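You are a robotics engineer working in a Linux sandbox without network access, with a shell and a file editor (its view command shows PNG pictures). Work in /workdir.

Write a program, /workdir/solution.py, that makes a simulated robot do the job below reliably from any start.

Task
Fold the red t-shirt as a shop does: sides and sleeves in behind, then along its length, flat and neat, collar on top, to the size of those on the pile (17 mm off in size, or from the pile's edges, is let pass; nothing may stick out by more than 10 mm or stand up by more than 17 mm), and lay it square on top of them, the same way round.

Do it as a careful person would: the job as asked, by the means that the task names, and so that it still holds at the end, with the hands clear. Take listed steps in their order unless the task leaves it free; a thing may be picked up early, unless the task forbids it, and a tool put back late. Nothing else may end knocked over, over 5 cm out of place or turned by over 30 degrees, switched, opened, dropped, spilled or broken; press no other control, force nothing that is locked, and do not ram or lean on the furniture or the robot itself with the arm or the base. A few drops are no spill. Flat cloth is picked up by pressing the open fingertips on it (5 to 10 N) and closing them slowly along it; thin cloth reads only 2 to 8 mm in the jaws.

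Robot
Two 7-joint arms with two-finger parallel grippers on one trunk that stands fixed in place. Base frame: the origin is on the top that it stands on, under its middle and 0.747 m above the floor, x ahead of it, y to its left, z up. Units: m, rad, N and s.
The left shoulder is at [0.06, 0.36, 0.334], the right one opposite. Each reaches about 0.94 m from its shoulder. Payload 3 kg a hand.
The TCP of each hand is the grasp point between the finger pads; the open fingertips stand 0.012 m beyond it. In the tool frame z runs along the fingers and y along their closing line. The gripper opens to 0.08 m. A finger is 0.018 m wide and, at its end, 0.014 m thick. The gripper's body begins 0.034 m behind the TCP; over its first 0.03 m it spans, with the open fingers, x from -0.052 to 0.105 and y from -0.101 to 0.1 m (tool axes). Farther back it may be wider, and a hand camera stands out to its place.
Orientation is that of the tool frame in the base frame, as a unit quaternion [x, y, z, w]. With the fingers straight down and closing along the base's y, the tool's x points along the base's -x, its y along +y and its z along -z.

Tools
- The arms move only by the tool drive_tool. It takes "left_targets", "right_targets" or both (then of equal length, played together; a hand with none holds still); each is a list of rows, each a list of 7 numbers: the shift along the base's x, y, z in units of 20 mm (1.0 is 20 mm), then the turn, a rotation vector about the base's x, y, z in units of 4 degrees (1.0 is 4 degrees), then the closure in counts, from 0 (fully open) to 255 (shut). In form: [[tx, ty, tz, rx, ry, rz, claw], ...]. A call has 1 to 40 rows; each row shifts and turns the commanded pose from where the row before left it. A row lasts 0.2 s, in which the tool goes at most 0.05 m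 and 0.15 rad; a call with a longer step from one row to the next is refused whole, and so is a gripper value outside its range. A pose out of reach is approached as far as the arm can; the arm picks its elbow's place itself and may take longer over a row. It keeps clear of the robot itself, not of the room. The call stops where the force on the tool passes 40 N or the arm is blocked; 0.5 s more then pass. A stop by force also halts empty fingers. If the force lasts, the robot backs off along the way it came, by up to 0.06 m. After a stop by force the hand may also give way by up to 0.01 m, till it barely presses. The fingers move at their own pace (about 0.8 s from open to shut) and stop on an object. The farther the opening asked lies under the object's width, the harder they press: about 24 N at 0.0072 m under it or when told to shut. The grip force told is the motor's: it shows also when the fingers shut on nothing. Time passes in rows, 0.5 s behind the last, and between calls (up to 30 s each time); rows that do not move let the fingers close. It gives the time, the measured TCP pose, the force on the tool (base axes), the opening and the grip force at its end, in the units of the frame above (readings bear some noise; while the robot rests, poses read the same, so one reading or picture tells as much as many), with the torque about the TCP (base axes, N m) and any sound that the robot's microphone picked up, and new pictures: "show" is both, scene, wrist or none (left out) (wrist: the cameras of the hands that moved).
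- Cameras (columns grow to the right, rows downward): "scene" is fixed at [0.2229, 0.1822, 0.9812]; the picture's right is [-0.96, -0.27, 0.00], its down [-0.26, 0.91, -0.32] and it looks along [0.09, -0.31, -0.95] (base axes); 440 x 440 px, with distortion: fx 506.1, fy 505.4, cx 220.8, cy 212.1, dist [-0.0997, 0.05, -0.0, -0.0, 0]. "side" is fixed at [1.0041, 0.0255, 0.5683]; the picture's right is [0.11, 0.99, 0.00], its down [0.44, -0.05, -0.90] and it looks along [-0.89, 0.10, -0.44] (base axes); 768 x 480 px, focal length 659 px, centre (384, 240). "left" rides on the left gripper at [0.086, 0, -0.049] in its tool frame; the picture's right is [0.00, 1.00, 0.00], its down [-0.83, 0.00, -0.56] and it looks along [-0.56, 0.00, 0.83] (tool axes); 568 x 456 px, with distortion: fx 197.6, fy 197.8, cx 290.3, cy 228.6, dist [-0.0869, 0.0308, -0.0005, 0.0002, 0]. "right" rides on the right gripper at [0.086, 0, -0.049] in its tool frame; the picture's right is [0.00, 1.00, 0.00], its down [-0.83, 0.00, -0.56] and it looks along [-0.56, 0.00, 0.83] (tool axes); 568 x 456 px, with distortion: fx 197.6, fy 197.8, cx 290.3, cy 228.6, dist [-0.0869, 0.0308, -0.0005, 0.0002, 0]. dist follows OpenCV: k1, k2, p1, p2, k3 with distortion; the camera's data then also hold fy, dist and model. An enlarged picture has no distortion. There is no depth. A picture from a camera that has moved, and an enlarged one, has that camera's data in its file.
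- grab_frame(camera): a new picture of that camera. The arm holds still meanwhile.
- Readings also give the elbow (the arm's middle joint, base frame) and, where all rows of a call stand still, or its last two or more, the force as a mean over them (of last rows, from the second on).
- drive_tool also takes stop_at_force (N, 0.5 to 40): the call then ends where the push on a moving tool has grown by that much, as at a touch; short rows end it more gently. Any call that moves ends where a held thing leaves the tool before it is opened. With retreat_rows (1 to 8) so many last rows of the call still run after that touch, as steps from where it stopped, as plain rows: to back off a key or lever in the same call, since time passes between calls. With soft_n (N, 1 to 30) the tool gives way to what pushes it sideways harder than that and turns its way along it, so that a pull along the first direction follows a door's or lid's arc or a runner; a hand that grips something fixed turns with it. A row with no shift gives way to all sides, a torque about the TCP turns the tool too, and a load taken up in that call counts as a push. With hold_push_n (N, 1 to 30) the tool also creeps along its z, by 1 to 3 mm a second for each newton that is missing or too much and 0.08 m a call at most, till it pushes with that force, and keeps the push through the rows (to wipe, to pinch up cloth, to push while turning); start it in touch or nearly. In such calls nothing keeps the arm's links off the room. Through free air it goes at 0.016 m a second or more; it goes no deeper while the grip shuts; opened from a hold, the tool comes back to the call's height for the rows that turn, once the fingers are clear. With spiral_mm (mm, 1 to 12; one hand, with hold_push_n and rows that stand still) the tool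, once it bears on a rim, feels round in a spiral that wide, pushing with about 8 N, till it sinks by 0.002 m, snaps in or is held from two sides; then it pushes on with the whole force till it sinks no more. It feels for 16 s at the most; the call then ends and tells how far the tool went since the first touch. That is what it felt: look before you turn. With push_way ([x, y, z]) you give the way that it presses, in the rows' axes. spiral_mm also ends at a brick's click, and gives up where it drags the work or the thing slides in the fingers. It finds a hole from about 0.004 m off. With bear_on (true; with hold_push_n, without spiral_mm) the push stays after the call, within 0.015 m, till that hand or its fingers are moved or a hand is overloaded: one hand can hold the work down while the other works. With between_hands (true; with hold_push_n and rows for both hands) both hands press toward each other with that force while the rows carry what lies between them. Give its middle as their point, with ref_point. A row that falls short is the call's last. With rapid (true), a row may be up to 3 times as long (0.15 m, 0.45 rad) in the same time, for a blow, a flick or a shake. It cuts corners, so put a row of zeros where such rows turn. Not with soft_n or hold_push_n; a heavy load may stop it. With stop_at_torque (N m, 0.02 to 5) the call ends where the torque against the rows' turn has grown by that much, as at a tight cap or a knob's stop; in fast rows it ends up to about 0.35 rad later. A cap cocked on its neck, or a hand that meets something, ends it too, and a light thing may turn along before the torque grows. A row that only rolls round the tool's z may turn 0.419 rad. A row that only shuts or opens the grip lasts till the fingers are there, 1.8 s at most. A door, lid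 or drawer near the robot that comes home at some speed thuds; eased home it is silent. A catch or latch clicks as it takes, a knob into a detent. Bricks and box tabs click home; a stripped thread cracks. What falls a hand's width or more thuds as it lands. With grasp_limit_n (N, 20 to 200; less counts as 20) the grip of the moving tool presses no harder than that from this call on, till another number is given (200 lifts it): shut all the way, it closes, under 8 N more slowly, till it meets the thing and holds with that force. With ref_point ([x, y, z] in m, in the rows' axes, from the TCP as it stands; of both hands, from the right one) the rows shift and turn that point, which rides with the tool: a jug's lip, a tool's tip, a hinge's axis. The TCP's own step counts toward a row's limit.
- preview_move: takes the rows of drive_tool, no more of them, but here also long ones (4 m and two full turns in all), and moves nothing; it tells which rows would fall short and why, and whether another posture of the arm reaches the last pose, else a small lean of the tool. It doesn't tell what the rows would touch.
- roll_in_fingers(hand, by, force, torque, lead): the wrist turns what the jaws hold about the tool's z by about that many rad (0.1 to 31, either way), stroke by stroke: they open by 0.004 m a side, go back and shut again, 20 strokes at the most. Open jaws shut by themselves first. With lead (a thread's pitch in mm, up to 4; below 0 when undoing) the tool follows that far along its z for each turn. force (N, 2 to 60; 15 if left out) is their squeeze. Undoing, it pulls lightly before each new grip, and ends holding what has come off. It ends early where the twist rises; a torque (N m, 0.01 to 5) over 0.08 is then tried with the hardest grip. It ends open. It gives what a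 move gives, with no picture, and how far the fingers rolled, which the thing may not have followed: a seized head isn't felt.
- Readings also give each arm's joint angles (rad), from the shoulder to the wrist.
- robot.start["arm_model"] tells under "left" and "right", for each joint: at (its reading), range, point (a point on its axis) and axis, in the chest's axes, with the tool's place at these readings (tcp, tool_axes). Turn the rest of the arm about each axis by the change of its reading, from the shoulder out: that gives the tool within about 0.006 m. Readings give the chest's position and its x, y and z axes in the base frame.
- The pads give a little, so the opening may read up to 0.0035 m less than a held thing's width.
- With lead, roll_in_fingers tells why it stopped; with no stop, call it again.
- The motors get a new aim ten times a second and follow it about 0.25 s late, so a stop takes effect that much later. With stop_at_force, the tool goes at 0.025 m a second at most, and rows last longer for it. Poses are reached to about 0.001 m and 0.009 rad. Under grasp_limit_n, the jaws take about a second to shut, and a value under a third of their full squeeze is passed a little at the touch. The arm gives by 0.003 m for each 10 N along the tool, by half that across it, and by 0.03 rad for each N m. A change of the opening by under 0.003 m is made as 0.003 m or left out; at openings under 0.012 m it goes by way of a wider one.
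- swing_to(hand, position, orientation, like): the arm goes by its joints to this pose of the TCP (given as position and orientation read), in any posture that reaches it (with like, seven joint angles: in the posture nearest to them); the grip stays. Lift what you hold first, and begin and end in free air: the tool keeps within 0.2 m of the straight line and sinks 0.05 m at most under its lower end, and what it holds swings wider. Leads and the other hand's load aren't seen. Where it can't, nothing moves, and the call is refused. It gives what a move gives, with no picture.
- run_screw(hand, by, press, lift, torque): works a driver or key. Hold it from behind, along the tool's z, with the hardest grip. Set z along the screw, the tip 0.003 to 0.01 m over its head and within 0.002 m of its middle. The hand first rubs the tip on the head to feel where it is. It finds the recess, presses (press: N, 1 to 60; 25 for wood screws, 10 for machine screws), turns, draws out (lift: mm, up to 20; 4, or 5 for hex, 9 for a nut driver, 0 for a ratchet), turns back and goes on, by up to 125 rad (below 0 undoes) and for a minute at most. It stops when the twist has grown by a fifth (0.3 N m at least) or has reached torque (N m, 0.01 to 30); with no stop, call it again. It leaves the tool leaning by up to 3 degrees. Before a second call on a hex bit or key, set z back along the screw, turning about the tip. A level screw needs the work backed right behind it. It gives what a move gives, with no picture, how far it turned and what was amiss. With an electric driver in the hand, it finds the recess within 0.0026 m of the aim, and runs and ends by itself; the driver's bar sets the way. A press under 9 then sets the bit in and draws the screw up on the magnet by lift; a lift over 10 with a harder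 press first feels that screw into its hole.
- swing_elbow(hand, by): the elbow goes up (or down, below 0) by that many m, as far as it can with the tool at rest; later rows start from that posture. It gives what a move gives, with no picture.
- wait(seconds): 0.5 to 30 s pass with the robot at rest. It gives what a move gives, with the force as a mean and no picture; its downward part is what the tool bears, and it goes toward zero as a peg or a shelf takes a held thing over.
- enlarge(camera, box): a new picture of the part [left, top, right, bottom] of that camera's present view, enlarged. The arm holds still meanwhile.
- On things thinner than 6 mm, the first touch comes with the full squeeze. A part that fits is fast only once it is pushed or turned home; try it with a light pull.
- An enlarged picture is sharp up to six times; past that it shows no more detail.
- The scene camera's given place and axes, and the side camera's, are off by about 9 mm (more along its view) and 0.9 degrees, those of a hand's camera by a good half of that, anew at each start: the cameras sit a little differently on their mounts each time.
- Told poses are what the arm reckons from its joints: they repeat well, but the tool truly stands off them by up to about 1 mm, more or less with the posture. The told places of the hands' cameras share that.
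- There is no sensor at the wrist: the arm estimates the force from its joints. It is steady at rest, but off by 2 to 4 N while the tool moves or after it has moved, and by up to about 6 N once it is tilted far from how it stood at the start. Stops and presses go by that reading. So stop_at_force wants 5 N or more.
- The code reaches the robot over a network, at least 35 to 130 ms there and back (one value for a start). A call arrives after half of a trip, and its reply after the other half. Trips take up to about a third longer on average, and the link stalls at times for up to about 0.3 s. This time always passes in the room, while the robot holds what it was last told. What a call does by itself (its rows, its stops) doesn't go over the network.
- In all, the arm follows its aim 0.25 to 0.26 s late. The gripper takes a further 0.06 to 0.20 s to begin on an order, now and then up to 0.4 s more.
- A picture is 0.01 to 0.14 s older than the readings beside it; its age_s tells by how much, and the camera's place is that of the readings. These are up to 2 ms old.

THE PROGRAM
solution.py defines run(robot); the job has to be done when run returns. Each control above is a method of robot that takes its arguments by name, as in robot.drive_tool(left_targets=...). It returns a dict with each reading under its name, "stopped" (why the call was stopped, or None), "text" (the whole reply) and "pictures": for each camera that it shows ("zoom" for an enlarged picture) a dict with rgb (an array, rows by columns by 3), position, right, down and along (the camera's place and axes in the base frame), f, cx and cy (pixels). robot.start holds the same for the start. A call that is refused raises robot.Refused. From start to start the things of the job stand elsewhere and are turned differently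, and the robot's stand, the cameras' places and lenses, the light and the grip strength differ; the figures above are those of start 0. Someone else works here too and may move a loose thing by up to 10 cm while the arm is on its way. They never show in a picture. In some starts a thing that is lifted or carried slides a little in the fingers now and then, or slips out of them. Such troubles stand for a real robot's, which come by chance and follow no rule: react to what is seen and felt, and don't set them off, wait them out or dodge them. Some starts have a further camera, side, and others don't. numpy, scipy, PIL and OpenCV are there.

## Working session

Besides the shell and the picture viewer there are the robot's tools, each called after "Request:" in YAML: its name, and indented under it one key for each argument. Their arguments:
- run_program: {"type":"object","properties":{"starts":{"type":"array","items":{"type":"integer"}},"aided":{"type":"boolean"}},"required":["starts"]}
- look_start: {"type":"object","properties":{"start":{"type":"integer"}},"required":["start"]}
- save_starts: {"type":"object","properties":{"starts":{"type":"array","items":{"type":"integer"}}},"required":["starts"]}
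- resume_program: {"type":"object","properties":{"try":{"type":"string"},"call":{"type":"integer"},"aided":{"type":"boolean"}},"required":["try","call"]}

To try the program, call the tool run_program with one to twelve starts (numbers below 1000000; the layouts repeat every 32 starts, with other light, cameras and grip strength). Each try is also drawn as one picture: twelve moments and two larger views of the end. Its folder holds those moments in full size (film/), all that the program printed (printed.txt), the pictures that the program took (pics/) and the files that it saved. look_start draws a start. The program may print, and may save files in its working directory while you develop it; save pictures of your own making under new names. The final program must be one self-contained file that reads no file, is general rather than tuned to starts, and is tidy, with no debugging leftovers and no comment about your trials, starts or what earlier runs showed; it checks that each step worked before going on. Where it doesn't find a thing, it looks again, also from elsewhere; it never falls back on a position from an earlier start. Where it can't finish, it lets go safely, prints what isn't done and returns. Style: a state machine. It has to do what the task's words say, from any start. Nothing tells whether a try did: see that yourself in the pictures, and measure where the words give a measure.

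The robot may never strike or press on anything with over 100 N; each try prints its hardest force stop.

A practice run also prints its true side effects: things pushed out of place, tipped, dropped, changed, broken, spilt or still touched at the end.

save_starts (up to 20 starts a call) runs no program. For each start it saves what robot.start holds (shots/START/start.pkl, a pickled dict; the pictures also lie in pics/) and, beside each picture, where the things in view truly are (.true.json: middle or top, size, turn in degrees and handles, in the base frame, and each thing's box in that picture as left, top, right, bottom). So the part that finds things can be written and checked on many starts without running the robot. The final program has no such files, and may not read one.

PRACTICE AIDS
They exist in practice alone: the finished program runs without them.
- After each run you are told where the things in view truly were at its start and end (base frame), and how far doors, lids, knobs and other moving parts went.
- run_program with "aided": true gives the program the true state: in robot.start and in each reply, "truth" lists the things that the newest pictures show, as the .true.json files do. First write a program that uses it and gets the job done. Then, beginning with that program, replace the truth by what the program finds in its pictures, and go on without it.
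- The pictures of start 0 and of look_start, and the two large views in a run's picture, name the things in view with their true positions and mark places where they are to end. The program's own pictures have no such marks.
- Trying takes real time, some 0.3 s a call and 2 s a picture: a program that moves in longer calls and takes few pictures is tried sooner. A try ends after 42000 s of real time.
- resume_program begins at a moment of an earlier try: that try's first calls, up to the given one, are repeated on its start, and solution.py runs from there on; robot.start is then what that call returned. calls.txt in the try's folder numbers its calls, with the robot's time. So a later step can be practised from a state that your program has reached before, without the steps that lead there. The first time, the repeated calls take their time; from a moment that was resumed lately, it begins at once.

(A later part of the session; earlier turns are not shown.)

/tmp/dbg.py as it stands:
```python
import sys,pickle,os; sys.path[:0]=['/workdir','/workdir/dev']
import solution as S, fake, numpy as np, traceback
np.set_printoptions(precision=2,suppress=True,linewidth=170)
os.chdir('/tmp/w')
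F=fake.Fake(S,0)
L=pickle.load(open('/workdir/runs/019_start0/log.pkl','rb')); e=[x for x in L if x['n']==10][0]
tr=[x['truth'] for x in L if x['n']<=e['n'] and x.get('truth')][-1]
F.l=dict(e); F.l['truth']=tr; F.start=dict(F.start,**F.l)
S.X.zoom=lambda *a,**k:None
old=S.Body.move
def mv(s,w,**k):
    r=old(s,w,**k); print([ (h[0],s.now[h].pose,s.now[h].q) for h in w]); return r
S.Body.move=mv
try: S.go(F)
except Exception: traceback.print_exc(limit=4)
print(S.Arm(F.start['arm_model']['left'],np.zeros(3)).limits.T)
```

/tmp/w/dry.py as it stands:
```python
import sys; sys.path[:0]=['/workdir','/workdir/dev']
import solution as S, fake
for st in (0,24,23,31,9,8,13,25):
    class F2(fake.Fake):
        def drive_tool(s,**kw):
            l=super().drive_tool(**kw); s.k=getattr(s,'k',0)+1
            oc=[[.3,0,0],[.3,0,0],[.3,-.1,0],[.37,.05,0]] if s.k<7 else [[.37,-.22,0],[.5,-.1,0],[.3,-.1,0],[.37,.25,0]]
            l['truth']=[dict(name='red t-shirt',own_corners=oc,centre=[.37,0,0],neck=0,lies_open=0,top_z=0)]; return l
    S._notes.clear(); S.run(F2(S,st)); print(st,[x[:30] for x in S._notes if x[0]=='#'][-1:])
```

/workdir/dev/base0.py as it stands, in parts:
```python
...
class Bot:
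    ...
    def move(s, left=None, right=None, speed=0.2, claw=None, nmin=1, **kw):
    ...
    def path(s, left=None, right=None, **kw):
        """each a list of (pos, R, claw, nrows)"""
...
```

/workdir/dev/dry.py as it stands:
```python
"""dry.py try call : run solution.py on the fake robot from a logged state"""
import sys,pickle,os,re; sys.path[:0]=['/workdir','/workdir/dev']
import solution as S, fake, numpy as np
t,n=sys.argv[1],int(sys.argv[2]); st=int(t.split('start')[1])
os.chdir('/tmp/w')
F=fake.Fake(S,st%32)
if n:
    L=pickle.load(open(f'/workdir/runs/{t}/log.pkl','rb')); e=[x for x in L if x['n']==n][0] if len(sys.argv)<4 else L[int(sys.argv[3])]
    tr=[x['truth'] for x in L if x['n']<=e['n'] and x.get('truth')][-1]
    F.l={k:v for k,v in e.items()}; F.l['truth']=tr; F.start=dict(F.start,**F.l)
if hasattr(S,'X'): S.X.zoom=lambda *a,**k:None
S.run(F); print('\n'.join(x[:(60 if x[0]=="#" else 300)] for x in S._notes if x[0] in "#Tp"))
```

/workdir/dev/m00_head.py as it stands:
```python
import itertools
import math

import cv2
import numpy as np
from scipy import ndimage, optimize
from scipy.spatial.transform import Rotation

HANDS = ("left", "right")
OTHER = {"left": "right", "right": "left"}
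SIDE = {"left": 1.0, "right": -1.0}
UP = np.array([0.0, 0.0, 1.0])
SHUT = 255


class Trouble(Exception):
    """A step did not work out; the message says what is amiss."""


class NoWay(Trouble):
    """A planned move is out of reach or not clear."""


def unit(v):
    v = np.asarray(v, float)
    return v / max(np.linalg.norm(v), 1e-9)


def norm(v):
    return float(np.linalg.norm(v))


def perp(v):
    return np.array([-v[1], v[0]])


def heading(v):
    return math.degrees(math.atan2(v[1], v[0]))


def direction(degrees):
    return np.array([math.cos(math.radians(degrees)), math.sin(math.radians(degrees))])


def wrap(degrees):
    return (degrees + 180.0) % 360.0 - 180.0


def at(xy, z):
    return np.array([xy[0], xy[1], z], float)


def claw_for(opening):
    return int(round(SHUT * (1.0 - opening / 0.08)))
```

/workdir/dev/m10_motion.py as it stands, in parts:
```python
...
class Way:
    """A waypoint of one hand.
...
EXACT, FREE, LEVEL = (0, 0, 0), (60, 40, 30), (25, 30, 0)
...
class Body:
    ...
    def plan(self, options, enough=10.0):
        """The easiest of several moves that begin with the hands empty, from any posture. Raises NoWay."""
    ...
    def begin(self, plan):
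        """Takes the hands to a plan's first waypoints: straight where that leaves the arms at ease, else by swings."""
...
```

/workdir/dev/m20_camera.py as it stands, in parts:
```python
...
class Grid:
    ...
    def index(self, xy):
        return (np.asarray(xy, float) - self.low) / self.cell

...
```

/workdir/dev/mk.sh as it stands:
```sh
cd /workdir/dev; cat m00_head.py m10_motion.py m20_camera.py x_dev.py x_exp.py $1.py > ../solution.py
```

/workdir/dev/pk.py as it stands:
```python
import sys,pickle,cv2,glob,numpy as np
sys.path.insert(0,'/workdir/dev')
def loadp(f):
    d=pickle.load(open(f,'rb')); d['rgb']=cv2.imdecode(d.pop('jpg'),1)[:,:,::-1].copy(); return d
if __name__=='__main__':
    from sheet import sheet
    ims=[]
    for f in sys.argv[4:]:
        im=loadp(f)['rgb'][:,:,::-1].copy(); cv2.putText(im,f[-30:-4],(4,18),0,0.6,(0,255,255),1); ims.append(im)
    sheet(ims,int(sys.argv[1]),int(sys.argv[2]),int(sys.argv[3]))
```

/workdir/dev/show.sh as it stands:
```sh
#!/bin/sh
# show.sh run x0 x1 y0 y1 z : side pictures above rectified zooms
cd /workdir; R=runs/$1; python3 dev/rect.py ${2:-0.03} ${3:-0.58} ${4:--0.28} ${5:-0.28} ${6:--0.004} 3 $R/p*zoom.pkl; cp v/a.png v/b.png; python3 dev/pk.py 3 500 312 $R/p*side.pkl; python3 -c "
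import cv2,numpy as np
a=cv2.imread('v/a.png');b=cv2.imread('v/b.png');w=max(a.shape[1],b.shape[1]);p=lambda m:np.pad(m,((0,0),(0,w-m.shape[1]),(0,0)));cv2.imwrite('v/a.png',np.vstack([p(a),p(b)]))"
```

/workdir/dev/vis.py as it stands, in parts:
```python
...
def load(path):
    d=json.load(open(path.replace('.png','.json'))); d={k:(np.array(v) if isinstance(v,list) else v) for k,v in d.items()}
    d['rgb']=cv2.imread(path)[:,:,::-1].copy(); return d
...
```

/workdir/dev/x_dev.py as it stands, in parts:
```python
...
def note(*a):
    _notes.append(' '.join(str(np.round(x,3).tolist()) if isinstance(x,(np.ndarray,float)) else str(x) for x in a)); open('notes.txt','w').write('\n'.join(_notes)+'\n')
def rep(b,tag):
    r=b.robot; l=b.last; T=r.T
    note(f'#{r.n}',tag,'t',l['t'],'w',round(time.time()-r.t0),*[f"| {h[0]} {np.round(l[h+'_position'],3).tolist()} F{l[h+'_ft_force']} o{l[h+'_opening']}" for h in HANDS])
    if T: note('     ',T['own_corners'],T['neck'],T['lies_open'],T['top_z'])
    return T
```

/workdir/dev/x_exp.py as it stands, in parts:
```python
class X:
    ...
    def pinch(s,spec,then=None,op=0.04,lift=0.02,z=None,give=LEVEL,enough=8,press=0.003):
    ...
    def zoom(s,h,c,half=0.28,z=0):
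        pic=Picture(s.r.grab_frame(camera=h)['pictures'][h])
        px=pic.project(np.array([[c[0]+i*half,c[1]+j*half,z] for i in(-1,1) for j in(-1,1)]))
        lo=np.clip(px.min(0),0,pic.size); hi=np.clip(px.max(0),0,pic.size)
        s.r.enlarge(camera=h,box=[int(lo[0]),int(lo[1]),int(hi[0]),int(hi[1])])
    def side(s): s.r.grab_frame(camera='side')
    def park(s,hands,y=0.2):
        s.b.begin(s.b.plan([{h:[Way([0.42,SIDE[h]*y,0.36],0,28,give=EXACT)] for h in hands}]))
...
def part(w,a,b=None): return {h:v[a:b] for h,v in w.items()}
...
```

```bash
cd /workdir; cat > dev/e19.py <<'E'
def carry(x,h,p,ang,close,q,ang2,top,L=0.215,tilt=0):
    b=x.b; zt=x.zt; u=direction(ang2); turn=wrap(ang2-ang)
    ways=[Way(at(p-0.05*direction(ang),zt+0.15),give=(5,10,10)),Way(at(p-0.08*direction(ang),top+L+0.07),give=(10,20,20))]
    w=x.pinch({h:(p,ang+close)},{h:ways},op=0.034,lift=0.015,give=(2,20,0))
    b.move(w); x.side()
    yaw=b.now[h].pose[3]+turn
    P=b.plan([{h:[Way(at(q-(L-0.02)*u,top+L+0.07),yaw,give=(5,30,30)),Way(rows=3),
          Way(at(q-(L-0.04)*u,top+L-0.03),give=(5,20,20),speed=0.15),Way(at(q-0.07*u,top+0.09),give=(5,20,20),speed=0.15),Way(at(q,top+0.008),yaw,give=(1,10,5),speed=0.12),
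          Way(claw=claw_for(0.04)),Way(at(q,top+0.035)),Way(at(q,top+0.14),give=FREE)]}])
    note('plan',P.cost,np.array([[v.yaw,v.pitch,v.roll] for v in P.ways[h]]).round())
    b.begin(P); w=P.ways; x.side(); b.move(part(w,1,3)); x.side(); b.move(part(w,3,5)); x.side(); rep(b,'laid')
    b.move(part(w,5))
def go(robot):
    x=X(robot,-0.004); b=x.b; zt=x.zt
    P=b.plan([{'right':[Way([0.27,-0.005,0.12],4,give=(5,20,0),claw=0),Way([0.26,-0.005,zt+0.02]),Way([0.15,-0.013,zt+0.018],speed=0.1,give=(5,20,0)),Way([0.13,-0.013,zt+0.04]),Way([0.22,-0.05,0.14],give=FREE)]}])
    b.begin(P); b.move(part(P.ways,1)); x.park(['right'],0.2); x.zoom('right',(0.24,0),0.15); x.side(); rep(b,'swept')
    u=direction(-19); q=np.array([0.279,0.497])+0.1*u
    carry(x,'left',np.array([0.322,0.002]),4,0,q,-19,0.055)
    b.begin(b.plan([{'left':[Way([0.36,0.48,0.36],0,28,give=EXACT)]}])); x.zoom('left',(0.28,0.5),0.17,0.06); x.side(); rep(b,'end')
E
sh dev/mk.sh e19; V=1 python3 dev/dbg.py 025_start0 8 | tail -30; python3 dev/dry.py 025_start0 8
```

```text
moved r [ 0.27 -0.01  0.12  4.21 13.73  0.  ] [0.87 0.06 0.11 2.58 0.29 0.68 0.67]
moved r [ 0.22 -0.05  0.14  6.27 12.53  6.58] [ 0.77 -0.13  0.3   2.72  0.21  0.78  0.77]
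moved r [ 0.42 -0.2   0.36  0.   28.    0.  ] [ 0.47 -0.18 -0.13  2.14  0.14  1.65  0.32]
moved l [  0.32   0.    -0.01 -86.     2.94   0.  ] [ 0.96  0.47 -0.02  2.5  -0.08  0.22 -0.48]
moved l [  0.32   0.     0.01 -86.     2.94   0.  ] [ 0.95  0.42 -0.02  2.51 -0.08  0.26 -0.48]
moved l [  0.24  -0.     0.34 -86.01   3.26   1.42] [ 1.02 -0.41  0.08  2.43  0.03  1.18 -0.42]
not enough reach for the left arm near [0.21 0.52 0.24]
left [ 1.02 -0.41  0.08  2.43  0.03  1.18 -0.42]
   [   0.19    0.53    0.34 -109.03  -27.12    9.47] [ 0.59 -1.64 -0.94  2.54 -0.56  2.21 -1.61] [-0.06  0.16  0.  ] 0.18892200599474318
   [   0.19    0.53    0.34 -109.03  -27.12    9.47] [ 0.59 -1.64 -0.94  2.54 -0.56  2.21 -1.61] [-0.05  0.34  0.07] 0.4851730063763156
   [   0.21    0.52    0.24 -109.04  -26.19   11.71] [ 0.56 -1.71 -1.2   2.69 -0.83  2.12 -1.63] [-0.05  0.33  0.07] 0.48421687613465264
   [   0.31    0.49    0.14 -109.06  -15.85   14.25] [ 0.88 -1.61 -1.47  2.7  -1.19  1.86 -1.44] [-0.04  0.34  0.08] 0.48546738783564064
moved l [   0.21    0.52    0.24 -109.04  -26.19   11.71] [-0.88 -0.6   0.07  2.82  0.02  1.42 -2.8 ]
moved l [   0.37    0.46    0.06 -109.02   -7.03    1.57] [-0.7   0.06  0.37  2.86  0.19  0.33 -2.41]
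moved l [   0.37    0.46    0.2  -109.63   -7.21    7.76] [-0.7  -0.38  0.39  2.77  0.19  0.92 -2.4 ]
moved l [ 0.36  0.48  0.36  0.   28.    0.  ] [-1.24 -0.61  0.81  2.34  0.15  1.67 -0.64]
#4 swept t 149.4 w 0 | l [0.426, 0.2, 0.371] F[0.2, 1.6, 0.2
plan 0 0.329 0.023 [[-86.0, 3.0, 0.0], [-86.0, 3.0, 1.0]]
#6 touch t 153.9 w 0 | l [0.322, 0.001, 0.005] F[0.2, 1.6, 0
#7 shut t 155.2 w 0 | l [0.322, 0.001, 0.02] F[0.2, 1.6, 0.2
plan 1.243 [[-109.0, -27.0, 9.0], [-109.0, -27.0, 9.0], [-109.0, -26.0, 12.0], [-109.0, -16.0, 14.0], [-109.0, -7.0, 2.0], [-109.0, -7.0, 2.0], [-109.0, -7.0, 2.0], [-110.0, -7.0, 8.0]]
#15 laid t 164.7 w 0 | l [0.374, 0.466, 0.075] F[0.2, 1.6, 0
#18 end t 169.7 w 0 | l [0.366, 0.48, 0.371] F[0.2, 1.6, 0.2
```

Request:
resume_program:
  try: "025_start0"
  call: 54
  aided: true

```text
start 0: the program ran to its end; ended at 174 s after 22 calls; force stops 1, the hardest at 52 N; side effects: red tee is still touched; picture: runs/026_start0/film.png
truly, at the start (base frame, m): red t-shirt middle [0.292, 0.045, 0.014], its own corners (two of the hem, then the upper outer ends) [[0.328, 0.087, -0.004], [0.291, 0.038, -0.006], [0.236, 0.087, -0.006], [0.38, -0.041, -0.006]], the middle of its top edge [0.265, -0.006, -0.005], 22% lying open; folded blue t-shirt middle [0.279, 0.497, 0.045], turned 71.0 degrees; folded yellow t-shirt middle [0.271, 0.503, 0.023], turned 72.0 degrees; folded green t-shirt middle [0.275, 0.494, 0.003], turned 70.0 degrees
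truly, at the end (base frame, m): red t-shirt middle [0.152, -0.001, 0.006], its own corners (two of the hem, then the upper outer ends) [[0.038, 0.029, 0.022], [0.064, -0.062, 0.016], [0.133, 0.02, 0.008], [0.138, -0.025, 0.002]], the middle of its top edge [0.107, 0.023, 0.035], 25% lying open; folded blue t-shirt middle [0.279, 0.497, 0.045], turned 71.0 degrees; folded yellow t-shirt middle [0.271, 0.503, 0.023], turned 72.0 degrees; folded green t-shirt middle [0.275, 0.494, 0.003], turned 70.0 degrees
```

```bash
cd /workdir; cat runs/026_start0/notes.txt; ls runs/026_start0; PX=500 sh dev/show.sh 026_start0 0.0 0.4 -0.2 0.2 0
```

```text
#6 swept t 149.9 w 33 | l [0.426, 0.2, 0.37] F[-0.6, 1.0, 1.2] o0.0343 | r [0.426, -0.2, 0.371] F[-2.6, -0.6, -1.1] o0.08
      [[0.038, 0.029, 0.022], [0.064, -0.062, 0.016], [0.133, 0.02, 0.008], [0.138, -0.025, 0.002]] [0.107, 0.023, 0.035] 0.25 0.06
plan 0 0.329 0.021 [[-86.0, 3.0, 0.0], [-86.0, 3.0, 1.0]]
#8 touch t 154.8 w 61 | l [0.322, 0.002, 0.006] F[0.5, 0.6, 0.3] o0.0343 | r [0.426, -0.2, 0.37] F[-3.1, -0.1, -0.4] o0.08
      [[0.038, 0.029, 0.022], [0.064, -0.062, 0.016], [0.133, 0.02, 0.008], [0.138, -0.025, 0.002]] [0.107, 0.023, 0.035] 0.25 0.06
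#9 shut t 156.4 w 71 | l [0.322, 0.002, 0.02] F[0.9, 1.0, -0.1] o0.0 | r [0.426, -0.2, 0.37] F[-3.1, -0.1, -0.3] o0.08
      [[0.038, 0.029, 0.022], [0.064, -0.062, 0.016], [0.133, 0.02, 0.008], [0.138, -0.025, 0.002]] [0.107, 0.023, 0.035] 0.25 0.06
plan 1.243 [[-109.0, -27.0, 9.0], [-109.0, -27.0, 9.0], [-109.0, -26.0, 12.0], [-109.0, -16.0, 14.0], [-109.0, -7.0, 2.0], [-109.0, -7.0, 2.0], [-109.0, -7.0, 2.0], [-110.0, -7.0, 8.0]]
#17 laid t 167.9 w 143 | l [0.374, 0.465, 0.075] F[0.2, 2.1, 1.6] o0.0 | r [0.426, -0.2, 0.37] F[-3.1, 0.0, -0.4] o0.08
      [[0.038, 0.029, 0.022], [0.064, -0.062, 0.016], [0.133, 0.02, 0.008], [0.138, -0.025, 0.002]] [0.107, 0.023, 0.035] 0.25 0.06
#22 end t 173.7 w 180 | l [0.366, 0.481, 0.371] F[0.4, 1.4, 0.9] o0.0402 | r [0.426, -0.2, 0.37] F[-3.0, 0.1, -0.9] o0.08
      [[0.038, 0.029, 0.022], [0.064, -0.062, 0.016], [0.133, 0.02, 0.008], [0.138, -0.025, 0.002]] [0.107, 0.023, 0.035] 0.25 0.06
calls.txt
film
film.png
log.pkl
notes.txt
p004_right.pkl
p005_zoom.pkl
p006_side.pkl
p009_left.pkl
p011_side.pkl
p013_side.pkl
p015_side.pkl
p017_side.pkl
p020_left.pkl
p021_zoom.pkl
p022_side.pkl
pics
printed.txt
solution.py
```

View /workdir/v/a.png

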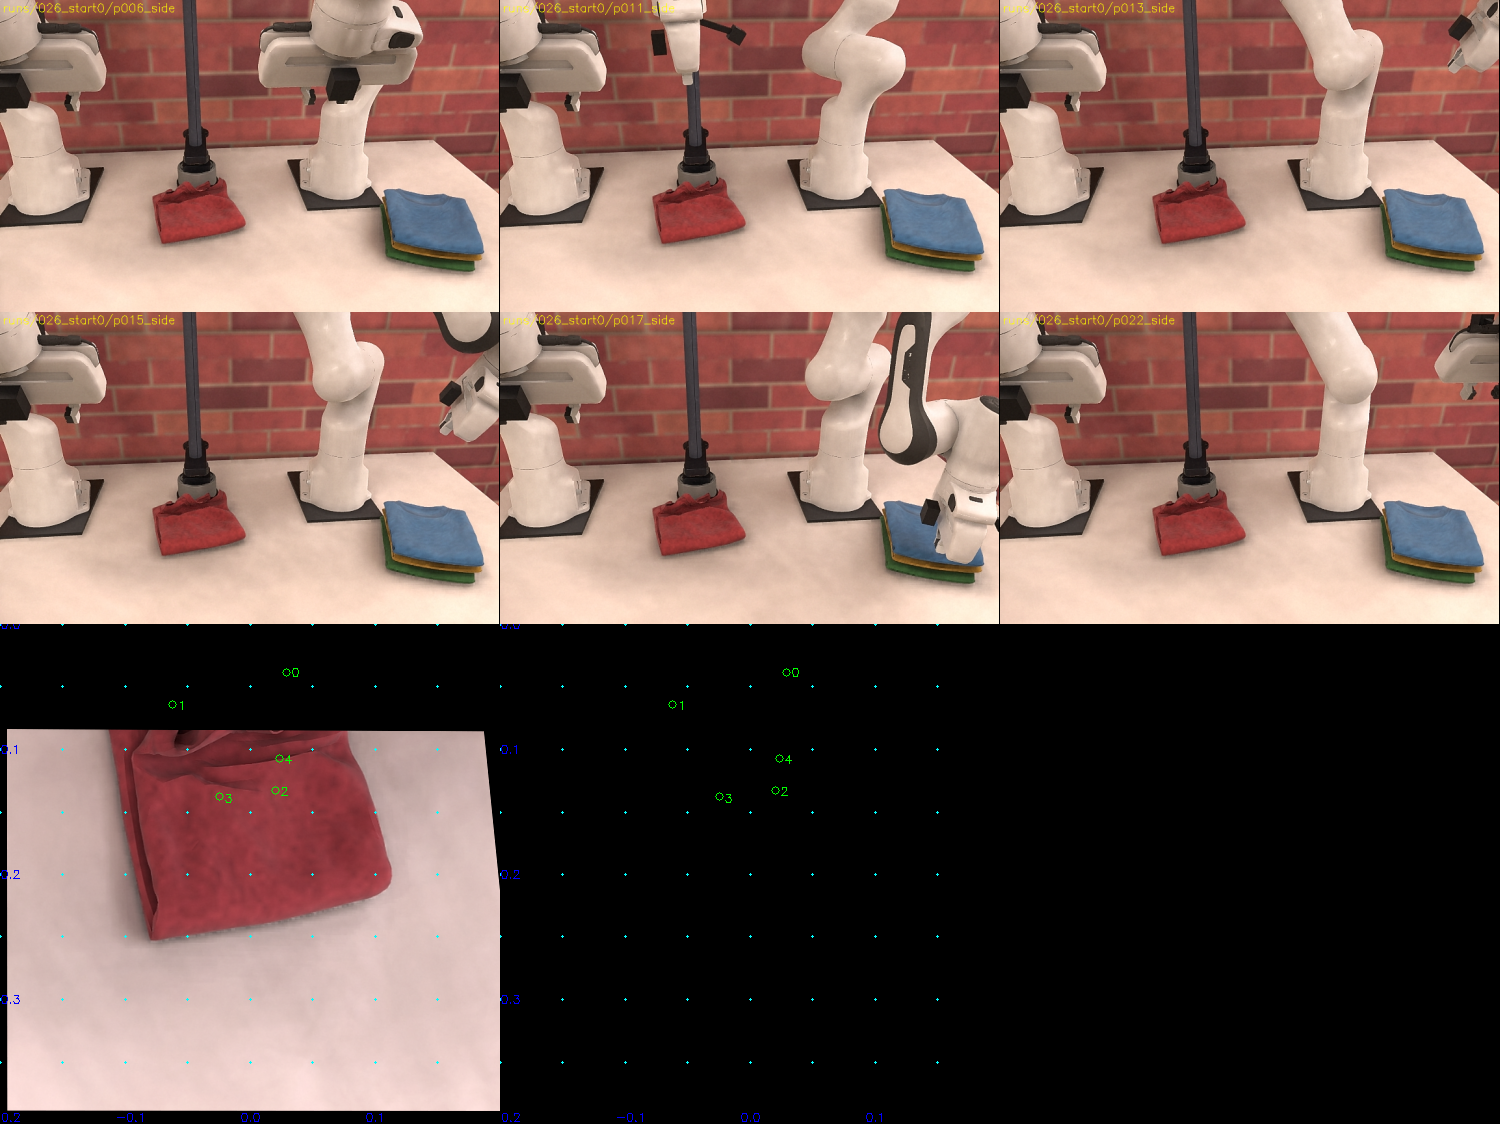

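```bash
cd /workdir
python3 - <<'E'
s=open('dev/e19.py').read()
a=s.index("    P=b.plan([{'right':[Way([0.27"); b=s.index("    u=direction(-19)")
s=s[:a]+s[b:]
open('dev/e19.py','w').write(s)
E
sh dev/mk.sh e19; python3 dev/dry.py 025_start0 8
```

```text
plan 0 0.329 0.031 [[-86.0, 3.0, 0.0], [-86.0, 3.0, 1.0]]
#2 touch t 146.6 w 0 | l [0.322, 0.001, 0.005] F[0.2, 1.6, 0
#3 shut t 147.9 w 0 | l [0.322, 0.001, 0.02] F[0.2, 1.6, 0.2
plan 1.243 [[-109.0, -27.0, 9.0], [-109.0, -27.0, 9.0], [-109.0, -26.0, 12.0], [-109.0, -16.0, 14.0], [-109.0, -7.0, 2.0], [-109.0, -7.0, 2.0], [-109.0, -7.0, 2.0], [-110.0, -7.0, 8.0]]
#11 laid t 157.4 w 0 | l [0.374, 0.466, 0.075] F[0.2, 1.6, 0
#14 end t 162.4 w 0 | l [0.366, 0.48, 0.371] F[0.2, 1.6, 0.2
```

Request:
resume_program:
  try: "025_start0"
  call: 54
  aided: true

```text
start 0: the program ran to its end; ended at 173 s after 16 calls; force stops 0; side effects: none; picture: runs/027_start0/film.png
truly, at the start (base frame, m): red t-shirt middle [0.292, 0.045, 0.014], its own corners (two of the hem, then the upper outer ends) [[0.328, 0.087, -0.004], [0.291, 0.038, -0.006], [0.236, 0.087, -0.006], [0.38, -0.041, -0.006]], the middle of its top edge [0.265, -0.006, -0.005], 22% lying open; folded blue t-shirt middle [0.279, 0.497, 0.045], turned 71.0 degrees; folded yellow t-shirt middle [0.271, 0.503, 0.023], turned 72.0 degrees; folded green t-shirt middle [0.275, 0.494, 0.003], turned 70.0 degrees
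truly, at the end (base frame, m): red t-shirt middle [0.292, 0.492, 0.077], its own corners (two of the hem, then the upper outer ends) [[0.181, 0.548, 0.057], [0.265, 0.498, 0.063], [0.269, 0.509, 0.098], [0.269, 0.463, 0.082]], the middle of its top edge [0.206, 0.511, 0.098], 21% lying open; folded blue t-shirt middle [0.279, 0.497, 0.045], turned 71.0 degrees; folded yellow t-shirt middle [0.271, 0.503, 0.023], turned 72.0 degrees; folded green t-shirt middle [0.275, 0.494, 0.003], turned 70.0 degrees
```

```bash
cd /workdir; cat runs/027_start0/notes.txt; tail -18 runs/027_start0/calls.txt | cut -c1-150; python3 dev/pk.py 3 520 380 runs/025_start0/p010_zoom.pkl runs/027_start0/p*side.pkl runs/027_start0/p*left.pkl runs/027_start0/p*zoom.pkl
```

```text
plan 0 0.329 0.024 [[-86.0, 3.0, 0.0], [-86.0, 3.0, 1.0]]
#2 touch t 147.3 w 16 | l [0.323, 0.001, 0.012] F[1.4, 1.8, 17.5] o0.0339 | r [0.425, -0.2, 0.37] F[-2.3, 0.3, -1.5] o0.0335
      [[0.118, 0.04, 0.018], [0.147, -0.047, 0.015], [0.231, 0.029, 0.009], [0.229, -0.015, 0.002]] [0.21, 0.035, 0.03] 0.26 0.057
#3 shut t 154.0 w 85 | l [0.322, 0.002, 0.021] F[0.2, 1.0, 0.7] o0.0047 | r [0.425, -0.2, 0.37] F[-2.1, 0.6, -1.5] o0.0335
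      [[0.127, 0.042, 0.018], [0.157, -0.049, 0.015], [0.24, 0.029, 0.009], [0.24, -0.016, 0.002]] [0.214, 0.034, 0.033] 0.25 0.06
plan 1.243 [[-109.0, -27.0, 9.0], [-109.0, -27.0, 9.0], [-109.0, -26.0, 12.0], [-109.0, -16.0, 14.0], [-109.0, -7.0, 2.0], [-109.0, -7.0, 2.0], [-109.0, -7.0, 2.0], [-110.0, -7.0, 8.0]]
#11 laid t 165.7 w 179 | l [0.375, 0.466, 0.077] F[-3.9, 2.0, 10.7] o0.0043 | r [0.425, -0.201, 0.37] F[-2.1, 0.3, -1.6] o0.0335
      [[0.179, 0.546, 0.06], [0.267, 0.497, 0.064], [0.28, 0.504, 0.098], [0.278, 0.46, 0.082]] [0.218, 0.506, 0.108] 0.2 0.113
#16 end t 172.8 w 216 | l [0.366, 0.48, 0.37] F[1.0, 1.8, -1.4] o0.0402 | r [0.425, -0.2, 0.37] F[-1.8, -0.7, -0.4] o0.0335
      [[0.181, 0.548, 0.057], [0.265, 0.498, 0.063], [0.269, 0.509, 0.098], [0.269, 0.463, 0.082]] [0.206, 0.511, 0.098] 0.21 0.109
53 138.8 s drive_tool
54 142.1 s drive_tool
55 144.8 s swing_to
56 147.3 s drive_tool
57 154.0 s drive_tool
58 156.4 s drive_tool
59 156.5 s grab_frame
60 160.9 s swing_to
61 161.0 s grab_frame
62 163.0 s drive_tool
63 163.1 s grab_frame
64 165.7 s drive_tool
65 165.8 s grab_frame
66 169.2 s drive_tool
67 172.8 s drive_tool
68 172.9 s grab_frame
69 173.0 s enlarge
70 173.1 s grab_frame
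```

View /workdir/v/a.png

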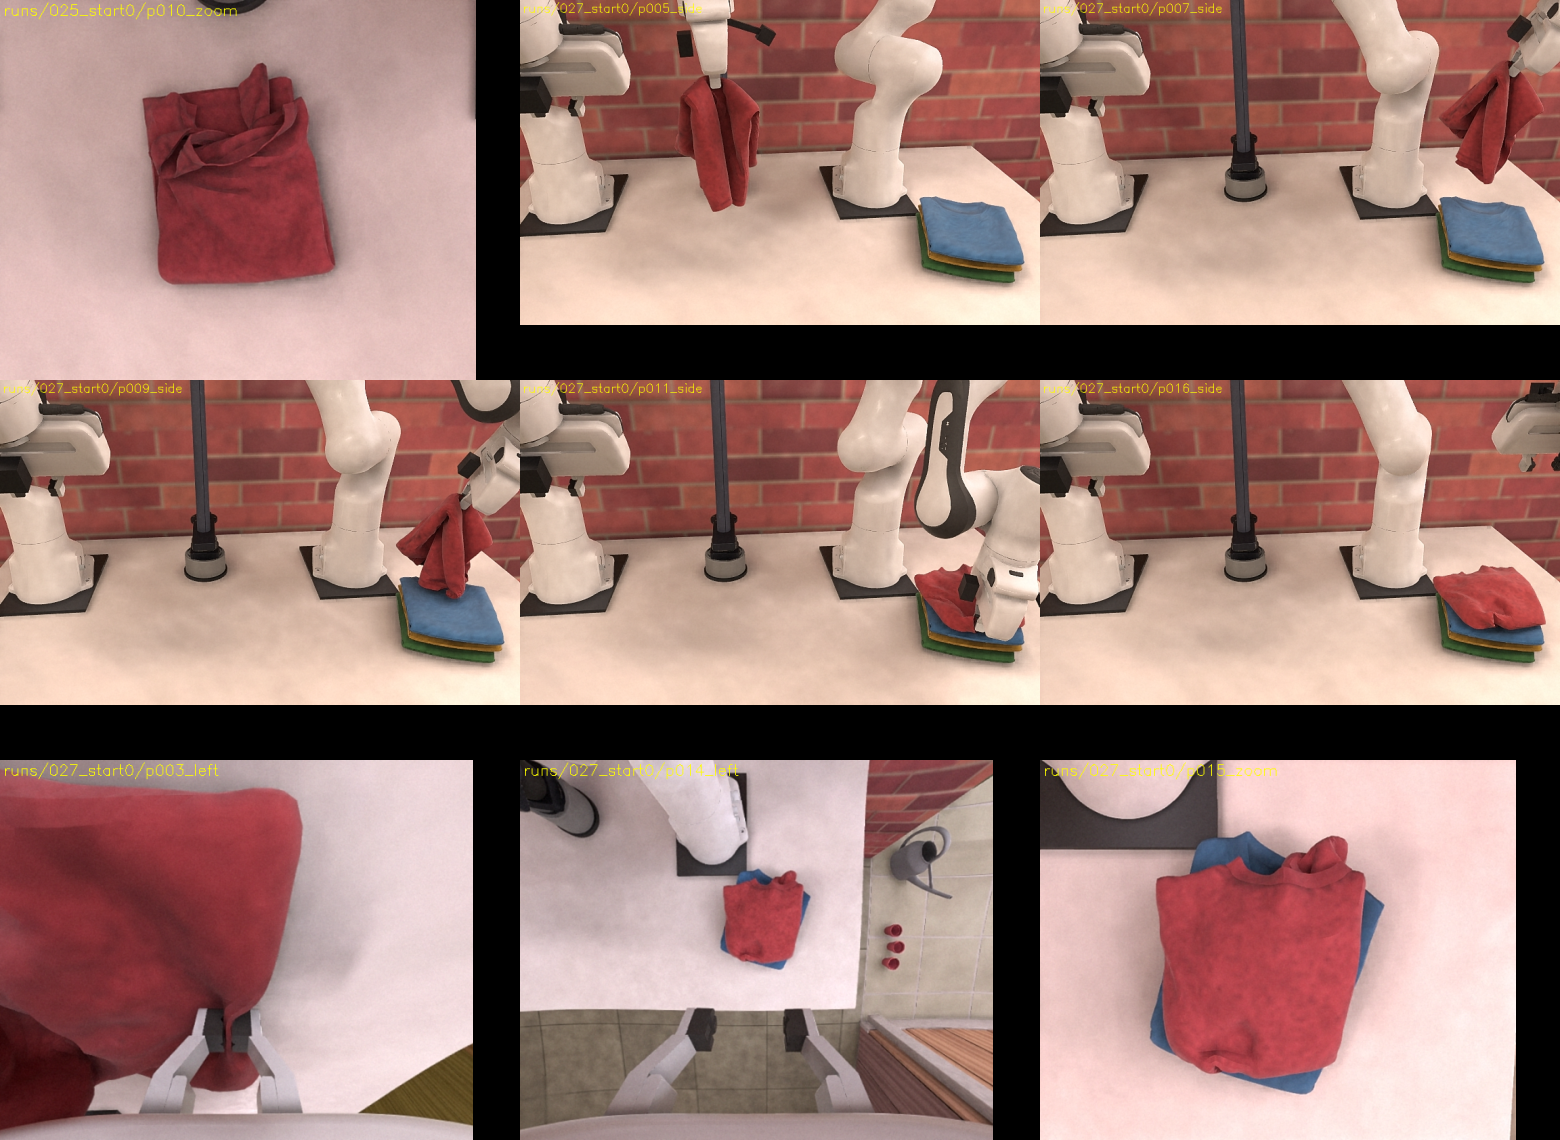

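```bash
cd /workdir; python3 - <<'E'
import pickle,pprint
L=pickle.load(open('runs/027_start0/log.pkl','rb'))
pprint.pprint(L[-2]['truth'],width=200)
print(L[2]['text'])
print(L[2]['kw'])
E
python3 dev/pk.py 2 768 480 runs/027_start0/p016_side.pkl; python3 - <<'E'
import sys; sys.path.insert(0,'/workdir/dev')
from pk import loadp
import cv2,numpy as np
a=loadp('/workdir/runs/027_start0/p016_side.pkl')['rgb'][250:430,550:768,::-1]
b=loadp('/workdir/runs/027_start0/p005_side.pkl')['rgb'][100:330,200:380,::-1]
a=cv2.resize(a,None,fx=3.5,fy=3.5,interpolation=cv2.INTER_CUBIC); b=cv2.resize(b,(493,630),interpolation=cv2.INTER_CUBIC)
cv2.imwrite('/workdir/v/a.png',np.hstack([a,b]))
E
```

```text
[{'centre': [0.292, 0.492, 0.077],
  'corners': [[0.368, 0.564, 0.059], [0.177, 0.569, 0.064], [0.21, 0.404, 0.075], [0.362, 0.415, 0.062]],
  'lies_open': 0.21,
  'name': 'red t-shirt',
  'neck': [0.206, 0.511, 0.098],
  'own_corners': [[0.181, 0.548, 0.057], [0.265, 0.498, 0.063], [0.269, 0.509, 0.098], [0.269, 0.463, 0.082]],
  'top_z': 0.109},
 {'centre': [0.279, 0.497, 0.045], 'foot_top_z': [0.034, 0.055], 'name': 'folded blue t-shirt', 'size': [0.189, 0.229, 0.021], 'tilt': 0, 'yaw': 71.0},
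 {'centre': [0.271, 0.503, 0.023], 'foot_top_z': [0.011, 0.036], 'name': 'folded yellow t-shirt', 'size': [0.189, 0.229, 0.021], 'tilt': 0, 'yaw': 72.0},
 {'centre': [0.275, 0.494, 0.003], 'foot_top_z': [-0.01, 0.015], 'name': 'folded green t-shirt', 'size': [0.189, 0.229, 0.021], 'tilt': 0, 'yaw': 70.0}]
t: 154.0
left_position: [0.3221, 0.0015, 0.0207]
left_orientation: [0.683, 0.73, 0.018, -0.017]
left_ft_force: [0.2, 1.0, 0.7]
left_ft_torque: [-0.12, 0.04, -0.03]
left_opening: 0.0047
left_gripper_force: 22.4
left_joint angles: [0.93, 0.417, 0.002, 2.513, -0.119, 0.251, -0.457]
left_elbow: [0.182, 0.197, 0.5889]
right_position: [0.425, -0.2005, 0.3701]
right_orientation: [0.001, 0.971, -0.001, -0.239]
right_ft_force: [-2.1, 0.6, -1.5]
right_ft_torque: [-0.28, -0.05, -0.23]
right_opening: 0.0335
right_gripper_force: 0.0
right_joint angles: [0.581, -0.192, -0.234, 2.143, 0.12, 1.641, 0.344]
right_elbow: [0.086, -0.3661, 0.6599]
left joints allow a turn about the tool's z of: [3.84, -3.316]
chest position: [-0.0001, 0.0002, 0.3341]
chest axes: [[1.0, 0.0, 0.0], [0.0, 1.0, 0.0], [0.0, 0.0, 1.0]]
stops so far: 1, the hardest at 52 N
{'show': 'wrist', 'left_targets': [[0.0, 0.0, 0.0, 0.0, 0.0, 0.0, 255], [0.0, 0.0, 0.0, 0.0, 0.0, 0.0, 255], [0.0, 0.0, 0.0, 0.0, 0.0, 0.0, 255], [0.0, 0.0, 0.75, 0.0, 0.0, 0.0, 255]]}
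```

View /workdir/v/a.png

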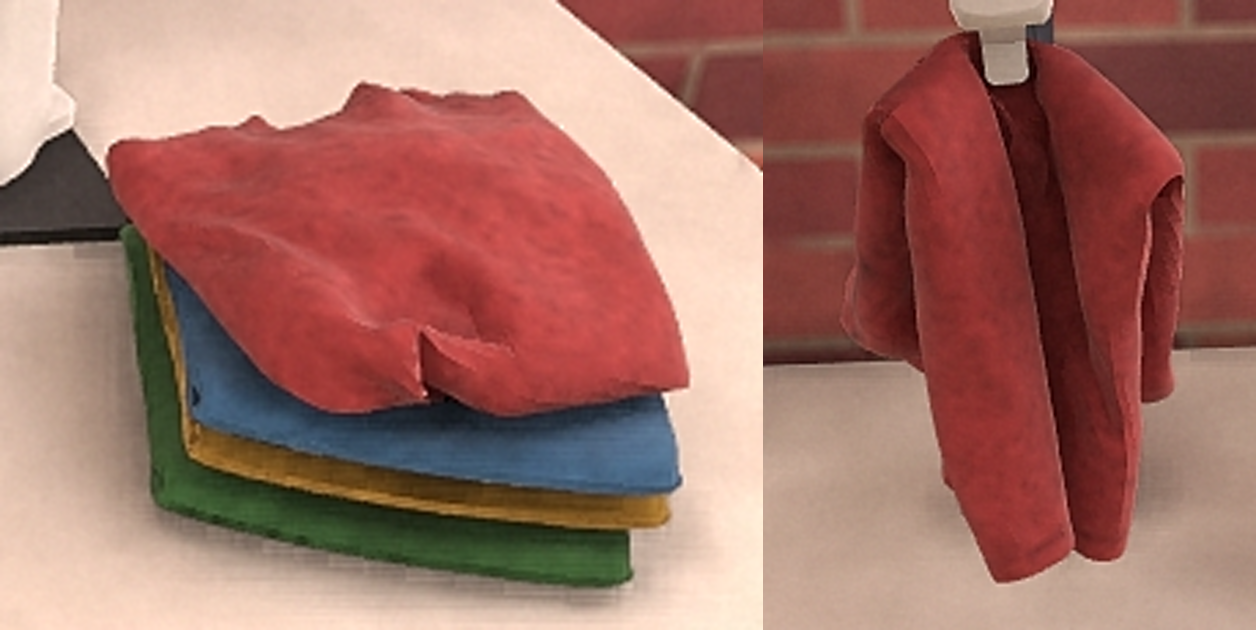

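```bash
cd /workdir; python3 - <<'E'
import pickle,numpy as np,math
T=pickle.load(open('dev/truth0.pkl','rb')); E=pickle.load(open('dev/edges.pkl','rb'))
print(type(T),T[0])
for s in range(32):
    t=T[s]; 
    t={x['name']:x for x in t} if isinstance(t,list) else t
    try:
        b=t['folded blue t-shirt']; c=np.array(b['centre'][:2]); yaw=b['yaw']; h=np.array(t['red t-shirt']['centre'][:2])
    except Exception as e: print(s,t); continue
    u=np.array([math.cos(math.radians(yaw-90)),math.sin(math.radians(yaw-90))]); v=np.array([-u[1],u[0]])
    L=np.array([.06,.36]);R=np.array([.06,-.36])
    f=[c+0.1*u+k*0.075*v for k in(1,-1)]; k=[c-0.1*u+k*0.075*v for k in(1,-1)]
    d=lambda p:'(%.2f,%.2f)'%(np.linalg.norm(p-L),np.linalg.norm(p-R))
    print(s,'edge',E[s][0],round(E[s][1],2),'heap',h.round(2),'pile',c.round(2),'fold dir',round(yaw-90),'fold',*map(d,f),'collar',*map(d,k))
E
```

```text
<class 'dict'> {'red t-shirt': {'name': 'red t-shirt', 'centre': [0.292, 0.045, 0.014], 'corners': [[0.248, 0.13, 0.009], [0.209, -0.028, 0.003], [0.391, -0.037, -0.002], [0.385, 0.107, 0.008]], 'top_z': 0.058, 'own_corners': [[0.328, 0.087, -0.004], [0.291, 0.038, -0.006], [0.236, 0.087, -0.006], [0.38, -0.041, -0.006]], 'lies_open': 0.22, 'neck': [0.265, -0.006, -0.005], 'box': [-85, -71, 129, 84]}, 'folded blue t-shirt': {'name': 'folded blue t-shirt', 'centre': [0.279, 0.497, 0.045], 'size': [0.189, 0.229, 0.021], 'yaw': 71.0, 'tilt': 0, 'foot_top_z': [0.034, 0.055], 'box': [345, -44, 578, 88]}, 'folded yellow t-shirt': {'name': 'folded yellow t-shirt', 'centre': [0.271, 0.503, 0.023], 'size': [0.189, 0.229, 0.021], 'yaw': 72.0, 'tilt': 0, 'foot_top_z': [0.011, 0.036], 'box': [345, -12, 386, 59]}, 'folded green t-shirt': {'name': 'folded green t-shirt', 'centre': [0.275, 0.494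, 0.003], 'size': [0.189, 0.229, 0.021], 'yaw': 70.0, 'tilt': 0, 'foot_top_z': [-0.01, 0.015], 'box': [332, -16, 443, 92]}}
0 edge 0.0 0.53 heap [0.29 0.04] pile [0.28 0.5 ] fold dir -19 fold (0.38,0.96) (0.29,0.81) collar (0.28,0.97) (0.14,0.82)
1 edge 3.0 0.51 heap [0.22 0.14] pile [0.22 0.57] fold dir -7 fold (0.38,1.02) (0.27,0.88) collar (0.30,1.02) (0.15,0.87)
2 edge -15.0 0.44 heap [ 0.21 -0.05] pile [0.4  0.42] fold dir -18 fold (0.47,0.94) (0.41,0.79) collar (0.31,0.92) (0.22,0.77)
3 edge -6.0 0.48 heap [0.21 0.06] pile [0.33 0.4 ] fold dir -27 fold (0.40,0.87) (0.34,0.72) collar (0.26,0.89) (0.15,0.75)
4 edge 12.0 0.68 heap [ 0.21 -0.06] pile [ 0.34 -0.42] fold dir -172 fold (0.89,0.24) (0.74,0.17) collar (0.93,0.41) (0.79,0.37)
5 {'red t-shirt': {'name': 'red t-shirt', 'centre': [0.187, 0.141, 0.017], 'corners': [[0.202, 0.047, 0.012], [0.289, 0.186, 0.006], [0.117, 0.25, 0.001], [0.079, 0.11, 0.01]], 'top_z': 0.06, 'own_corners': [[0.14, 0.112, -0.002], [0.19, 0.147, -0.003], [0.227, 0.084, -0.004], [0.129, 0.25, -0.003]], 'lies_open': 0.22, 'neck': [0.228, 0.182, -0.003], 'box': [-85, -71, 107, 70]}}
6 edge 4.0 0.5 heap [ 0.22 -0.05] pile [0.31 0.25] fold dir 16 fold (0.32,0.78) (0.40,0.67) collar (0.15,0.66) (0.27,0.54)
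7 edge 9.0 0.71 heap [ 0.16 -0.12] pile [ 0.37 -0.51] fold dir -195 fold (0.94,0.28) (0.81,0.24) collar (1.05,0.47) (0.93,0.44)
8 edge -1.0 0.53 heap [0.25 0.12] pile [0.23 0.56] fold dir -27 fold (0.37,0.98) (0.24,0.84) collar (0.33,1.04) (0.18,0.90)
9 edge -2.0 0.46 heap [0.25 0.12] pile [0.19 0.57] fold dir -7 fold (0.37,1.02) (0.26,0.87) collar (0.30,1.02) (0.15,0.87)
10 edge -10.0 0.45 heap [0.22 0.1 ] pile [0.3  0.53] fold dir -8 fold (0.42,1.02) (0.34,0.87) collar (0.30,0.99) (0.17,0.84)
11 edge -9.0 0.4 heap [0.24 0.18] pile [0.19 0.57] fold dir 12 fold (0.37,1.05) (0.29,0.91) collar (0.26,0.98) (0.13,0.84)
12 edge 13.0 0.68 heap [ 0.25 -0.15] pile [ 0.38 -0.52] fold dir -197 fold (0.95,0.29) (0.82,0.25) collar (1.06,0.47) (0.95,0.45)
13 edge 0.0 0.47 heap [0.25 0.17] pile [0.27 0.46] fold dir -24 fold (0.36,0.91) (0.27,0.76) collar (0.26,0.94) (0.11,0.79)
14 edge -30.0 0.38 heap [0.21 0.06] pile [0.32 0.49] fold dir -51 fold (0.40,0.90) (0.27,0.77) collar (0.36,1.01) (0.21,0.89)
15 edge -13.0 0.39 heap [0.17 0.15] pile [0.19 0.53] fold dir -27 fold (0.32,0.95) (0.19,0.80) collar (0.30,1.01) (0.15,0.87)
16 edge -5.0 0.49 heap [0.22 0.03] pile [0.31 0.45] fold dir 5 fold (0.38,0.96) (0.36,0.82) collar (0.21,0.89) (0.16,0.74)
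17 edge -32.0 0.33 heap [0.2  0.06] pile [0.41 0.48] fold dir -60 fold (0.47,0.92) (0.33,0.79) collar (0.44,1.03) (0.29,0.92)
18 {'red t-shirt': {'name': 'red t-shirt', 'centre': [0.136, 0.124, 0.015], 'corners': [[0.169, 0.035, 0.009], [0.227, 0.187, 0.003], [0.047, 0.217, -0.002], [0.036, 0.073, 0.008]], 'top_z': 0.058, 'own_corners': [[0.095, 0.086, -0.004], [0.138, 0.131, -0.005], [0.186, 0.075, -0.006], [0.058, 0.22, -0.006]], 'lies_open': 0.22, 'neck': [0.169, 0.172, -0.005], 'box': [-85, -71, 84, 57]}}
19 edge 14.0 0.63 heap [ 0.19 -0.08] pile [ 0.21 -0.52] fold dir -147 fold (1.00,0.29) (0.87,0.15) collar (0.93,0.32) (0.78,0.20)
20 edge 7.0 0.71 heap [ 0.2  -0.13] pile [ 0.3  -0.46] fold dir -198 fold (0.87,0.19) (0.74,0.17) collar (0.97,0.37) (0.86,0.36)
21 edge 8.0 0.68 heap [ 0.22 -0.13] pile [ 0.18 -0.59] fold dir -174 fold (1.04,0.32) (0.89,0.17) collar (1.04,0.38) (0.90,0.26)
22 edge -5.0 0.51 heap [0.23 0.04] pile [0.29 0.5 ] fold dir -23 fold (0.39,0.96) (0.30,0.81) collar (0.30,0.98) (0.16,0.84)
23 edge -5.0 0.48 heap [0.29 0.03] pile [0.35 0.54] fold dir 1 fold (0.47,1.05) (0.41,0.92) collar (0.32,1.00) (0.22,0.85)
24 edge 0.0 0.53 heap [0.3  0.05] pile [0.29 0.45] fold dir -30 fold (0.37,0.89) (0.28,0.75) collar (0.27,0.94) (0.13,0.80)
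25 edge 2.0 0.53 heap [0.25 0.09] pile [0.3  0.39] fold dir 15 fold (0.34,0.91) (0.36,0.79) collar (0.14,0.81) (0.18,0.67)
26 edge 12.0 0.63 heap [ 0.22 -0.12] pile [ 0.24 -0.58] fold dir -149 fold (1.06,0.36) (0.93,0.21) collar (1.00,0.38) (0.85,0.25)
27 edge 6.0 0.48 heap [ 0.2  -0.12] pile [0.3  0.27] fold dir 11 fold (0.32,0.79) (0.38,0.67) collar (0.13,0.69) (0.24,0.56)
28 edge -11.0 0.48 heap [ 0.22 -0.04] pile [0.39 0.37] fold dir -37 fold (0.45,0.86) (0.38,0.71) collar (0.32,0.90) (0.20,0.76)
29 {'red t-shirt': {'name': 'red t-shirt', 'centre': [0.219, 0.08, 0.021], 'corners': [[0.235, -0.014, 0.016], [0.32, 0.126, 0.01], [0.147, 0.187, 0.005], [0.111, 0.047, 0.014]], 'top_z': 0.064, 'own_corners': [[0.172, 0.05, 0.002], [0.222, 0.086, 0.001], [0.26, 0.023, 0.0], [0.159, 0.188, 0.001]], 'lies_open': 0.22, 'neck': [0.259, 0.121, 0.001], 'box': [-51, -60, 103, 13]}}
30 edge -9.0 0.49 heap [ 0.22 -0.03] pile [0.39 0.39] fold dir -20 fold (0.45,0.90) (0.40,0.76) collar (0.29,0.89) (0.21,0.74)
31 edge -10.0 0.49 heap [0.3  0.02] pile [0.38 0.42] fold dir -10 fold (0.45,0.94) (0.41,0.79) collar (0.28,0.90) (0.21,0.75)
```

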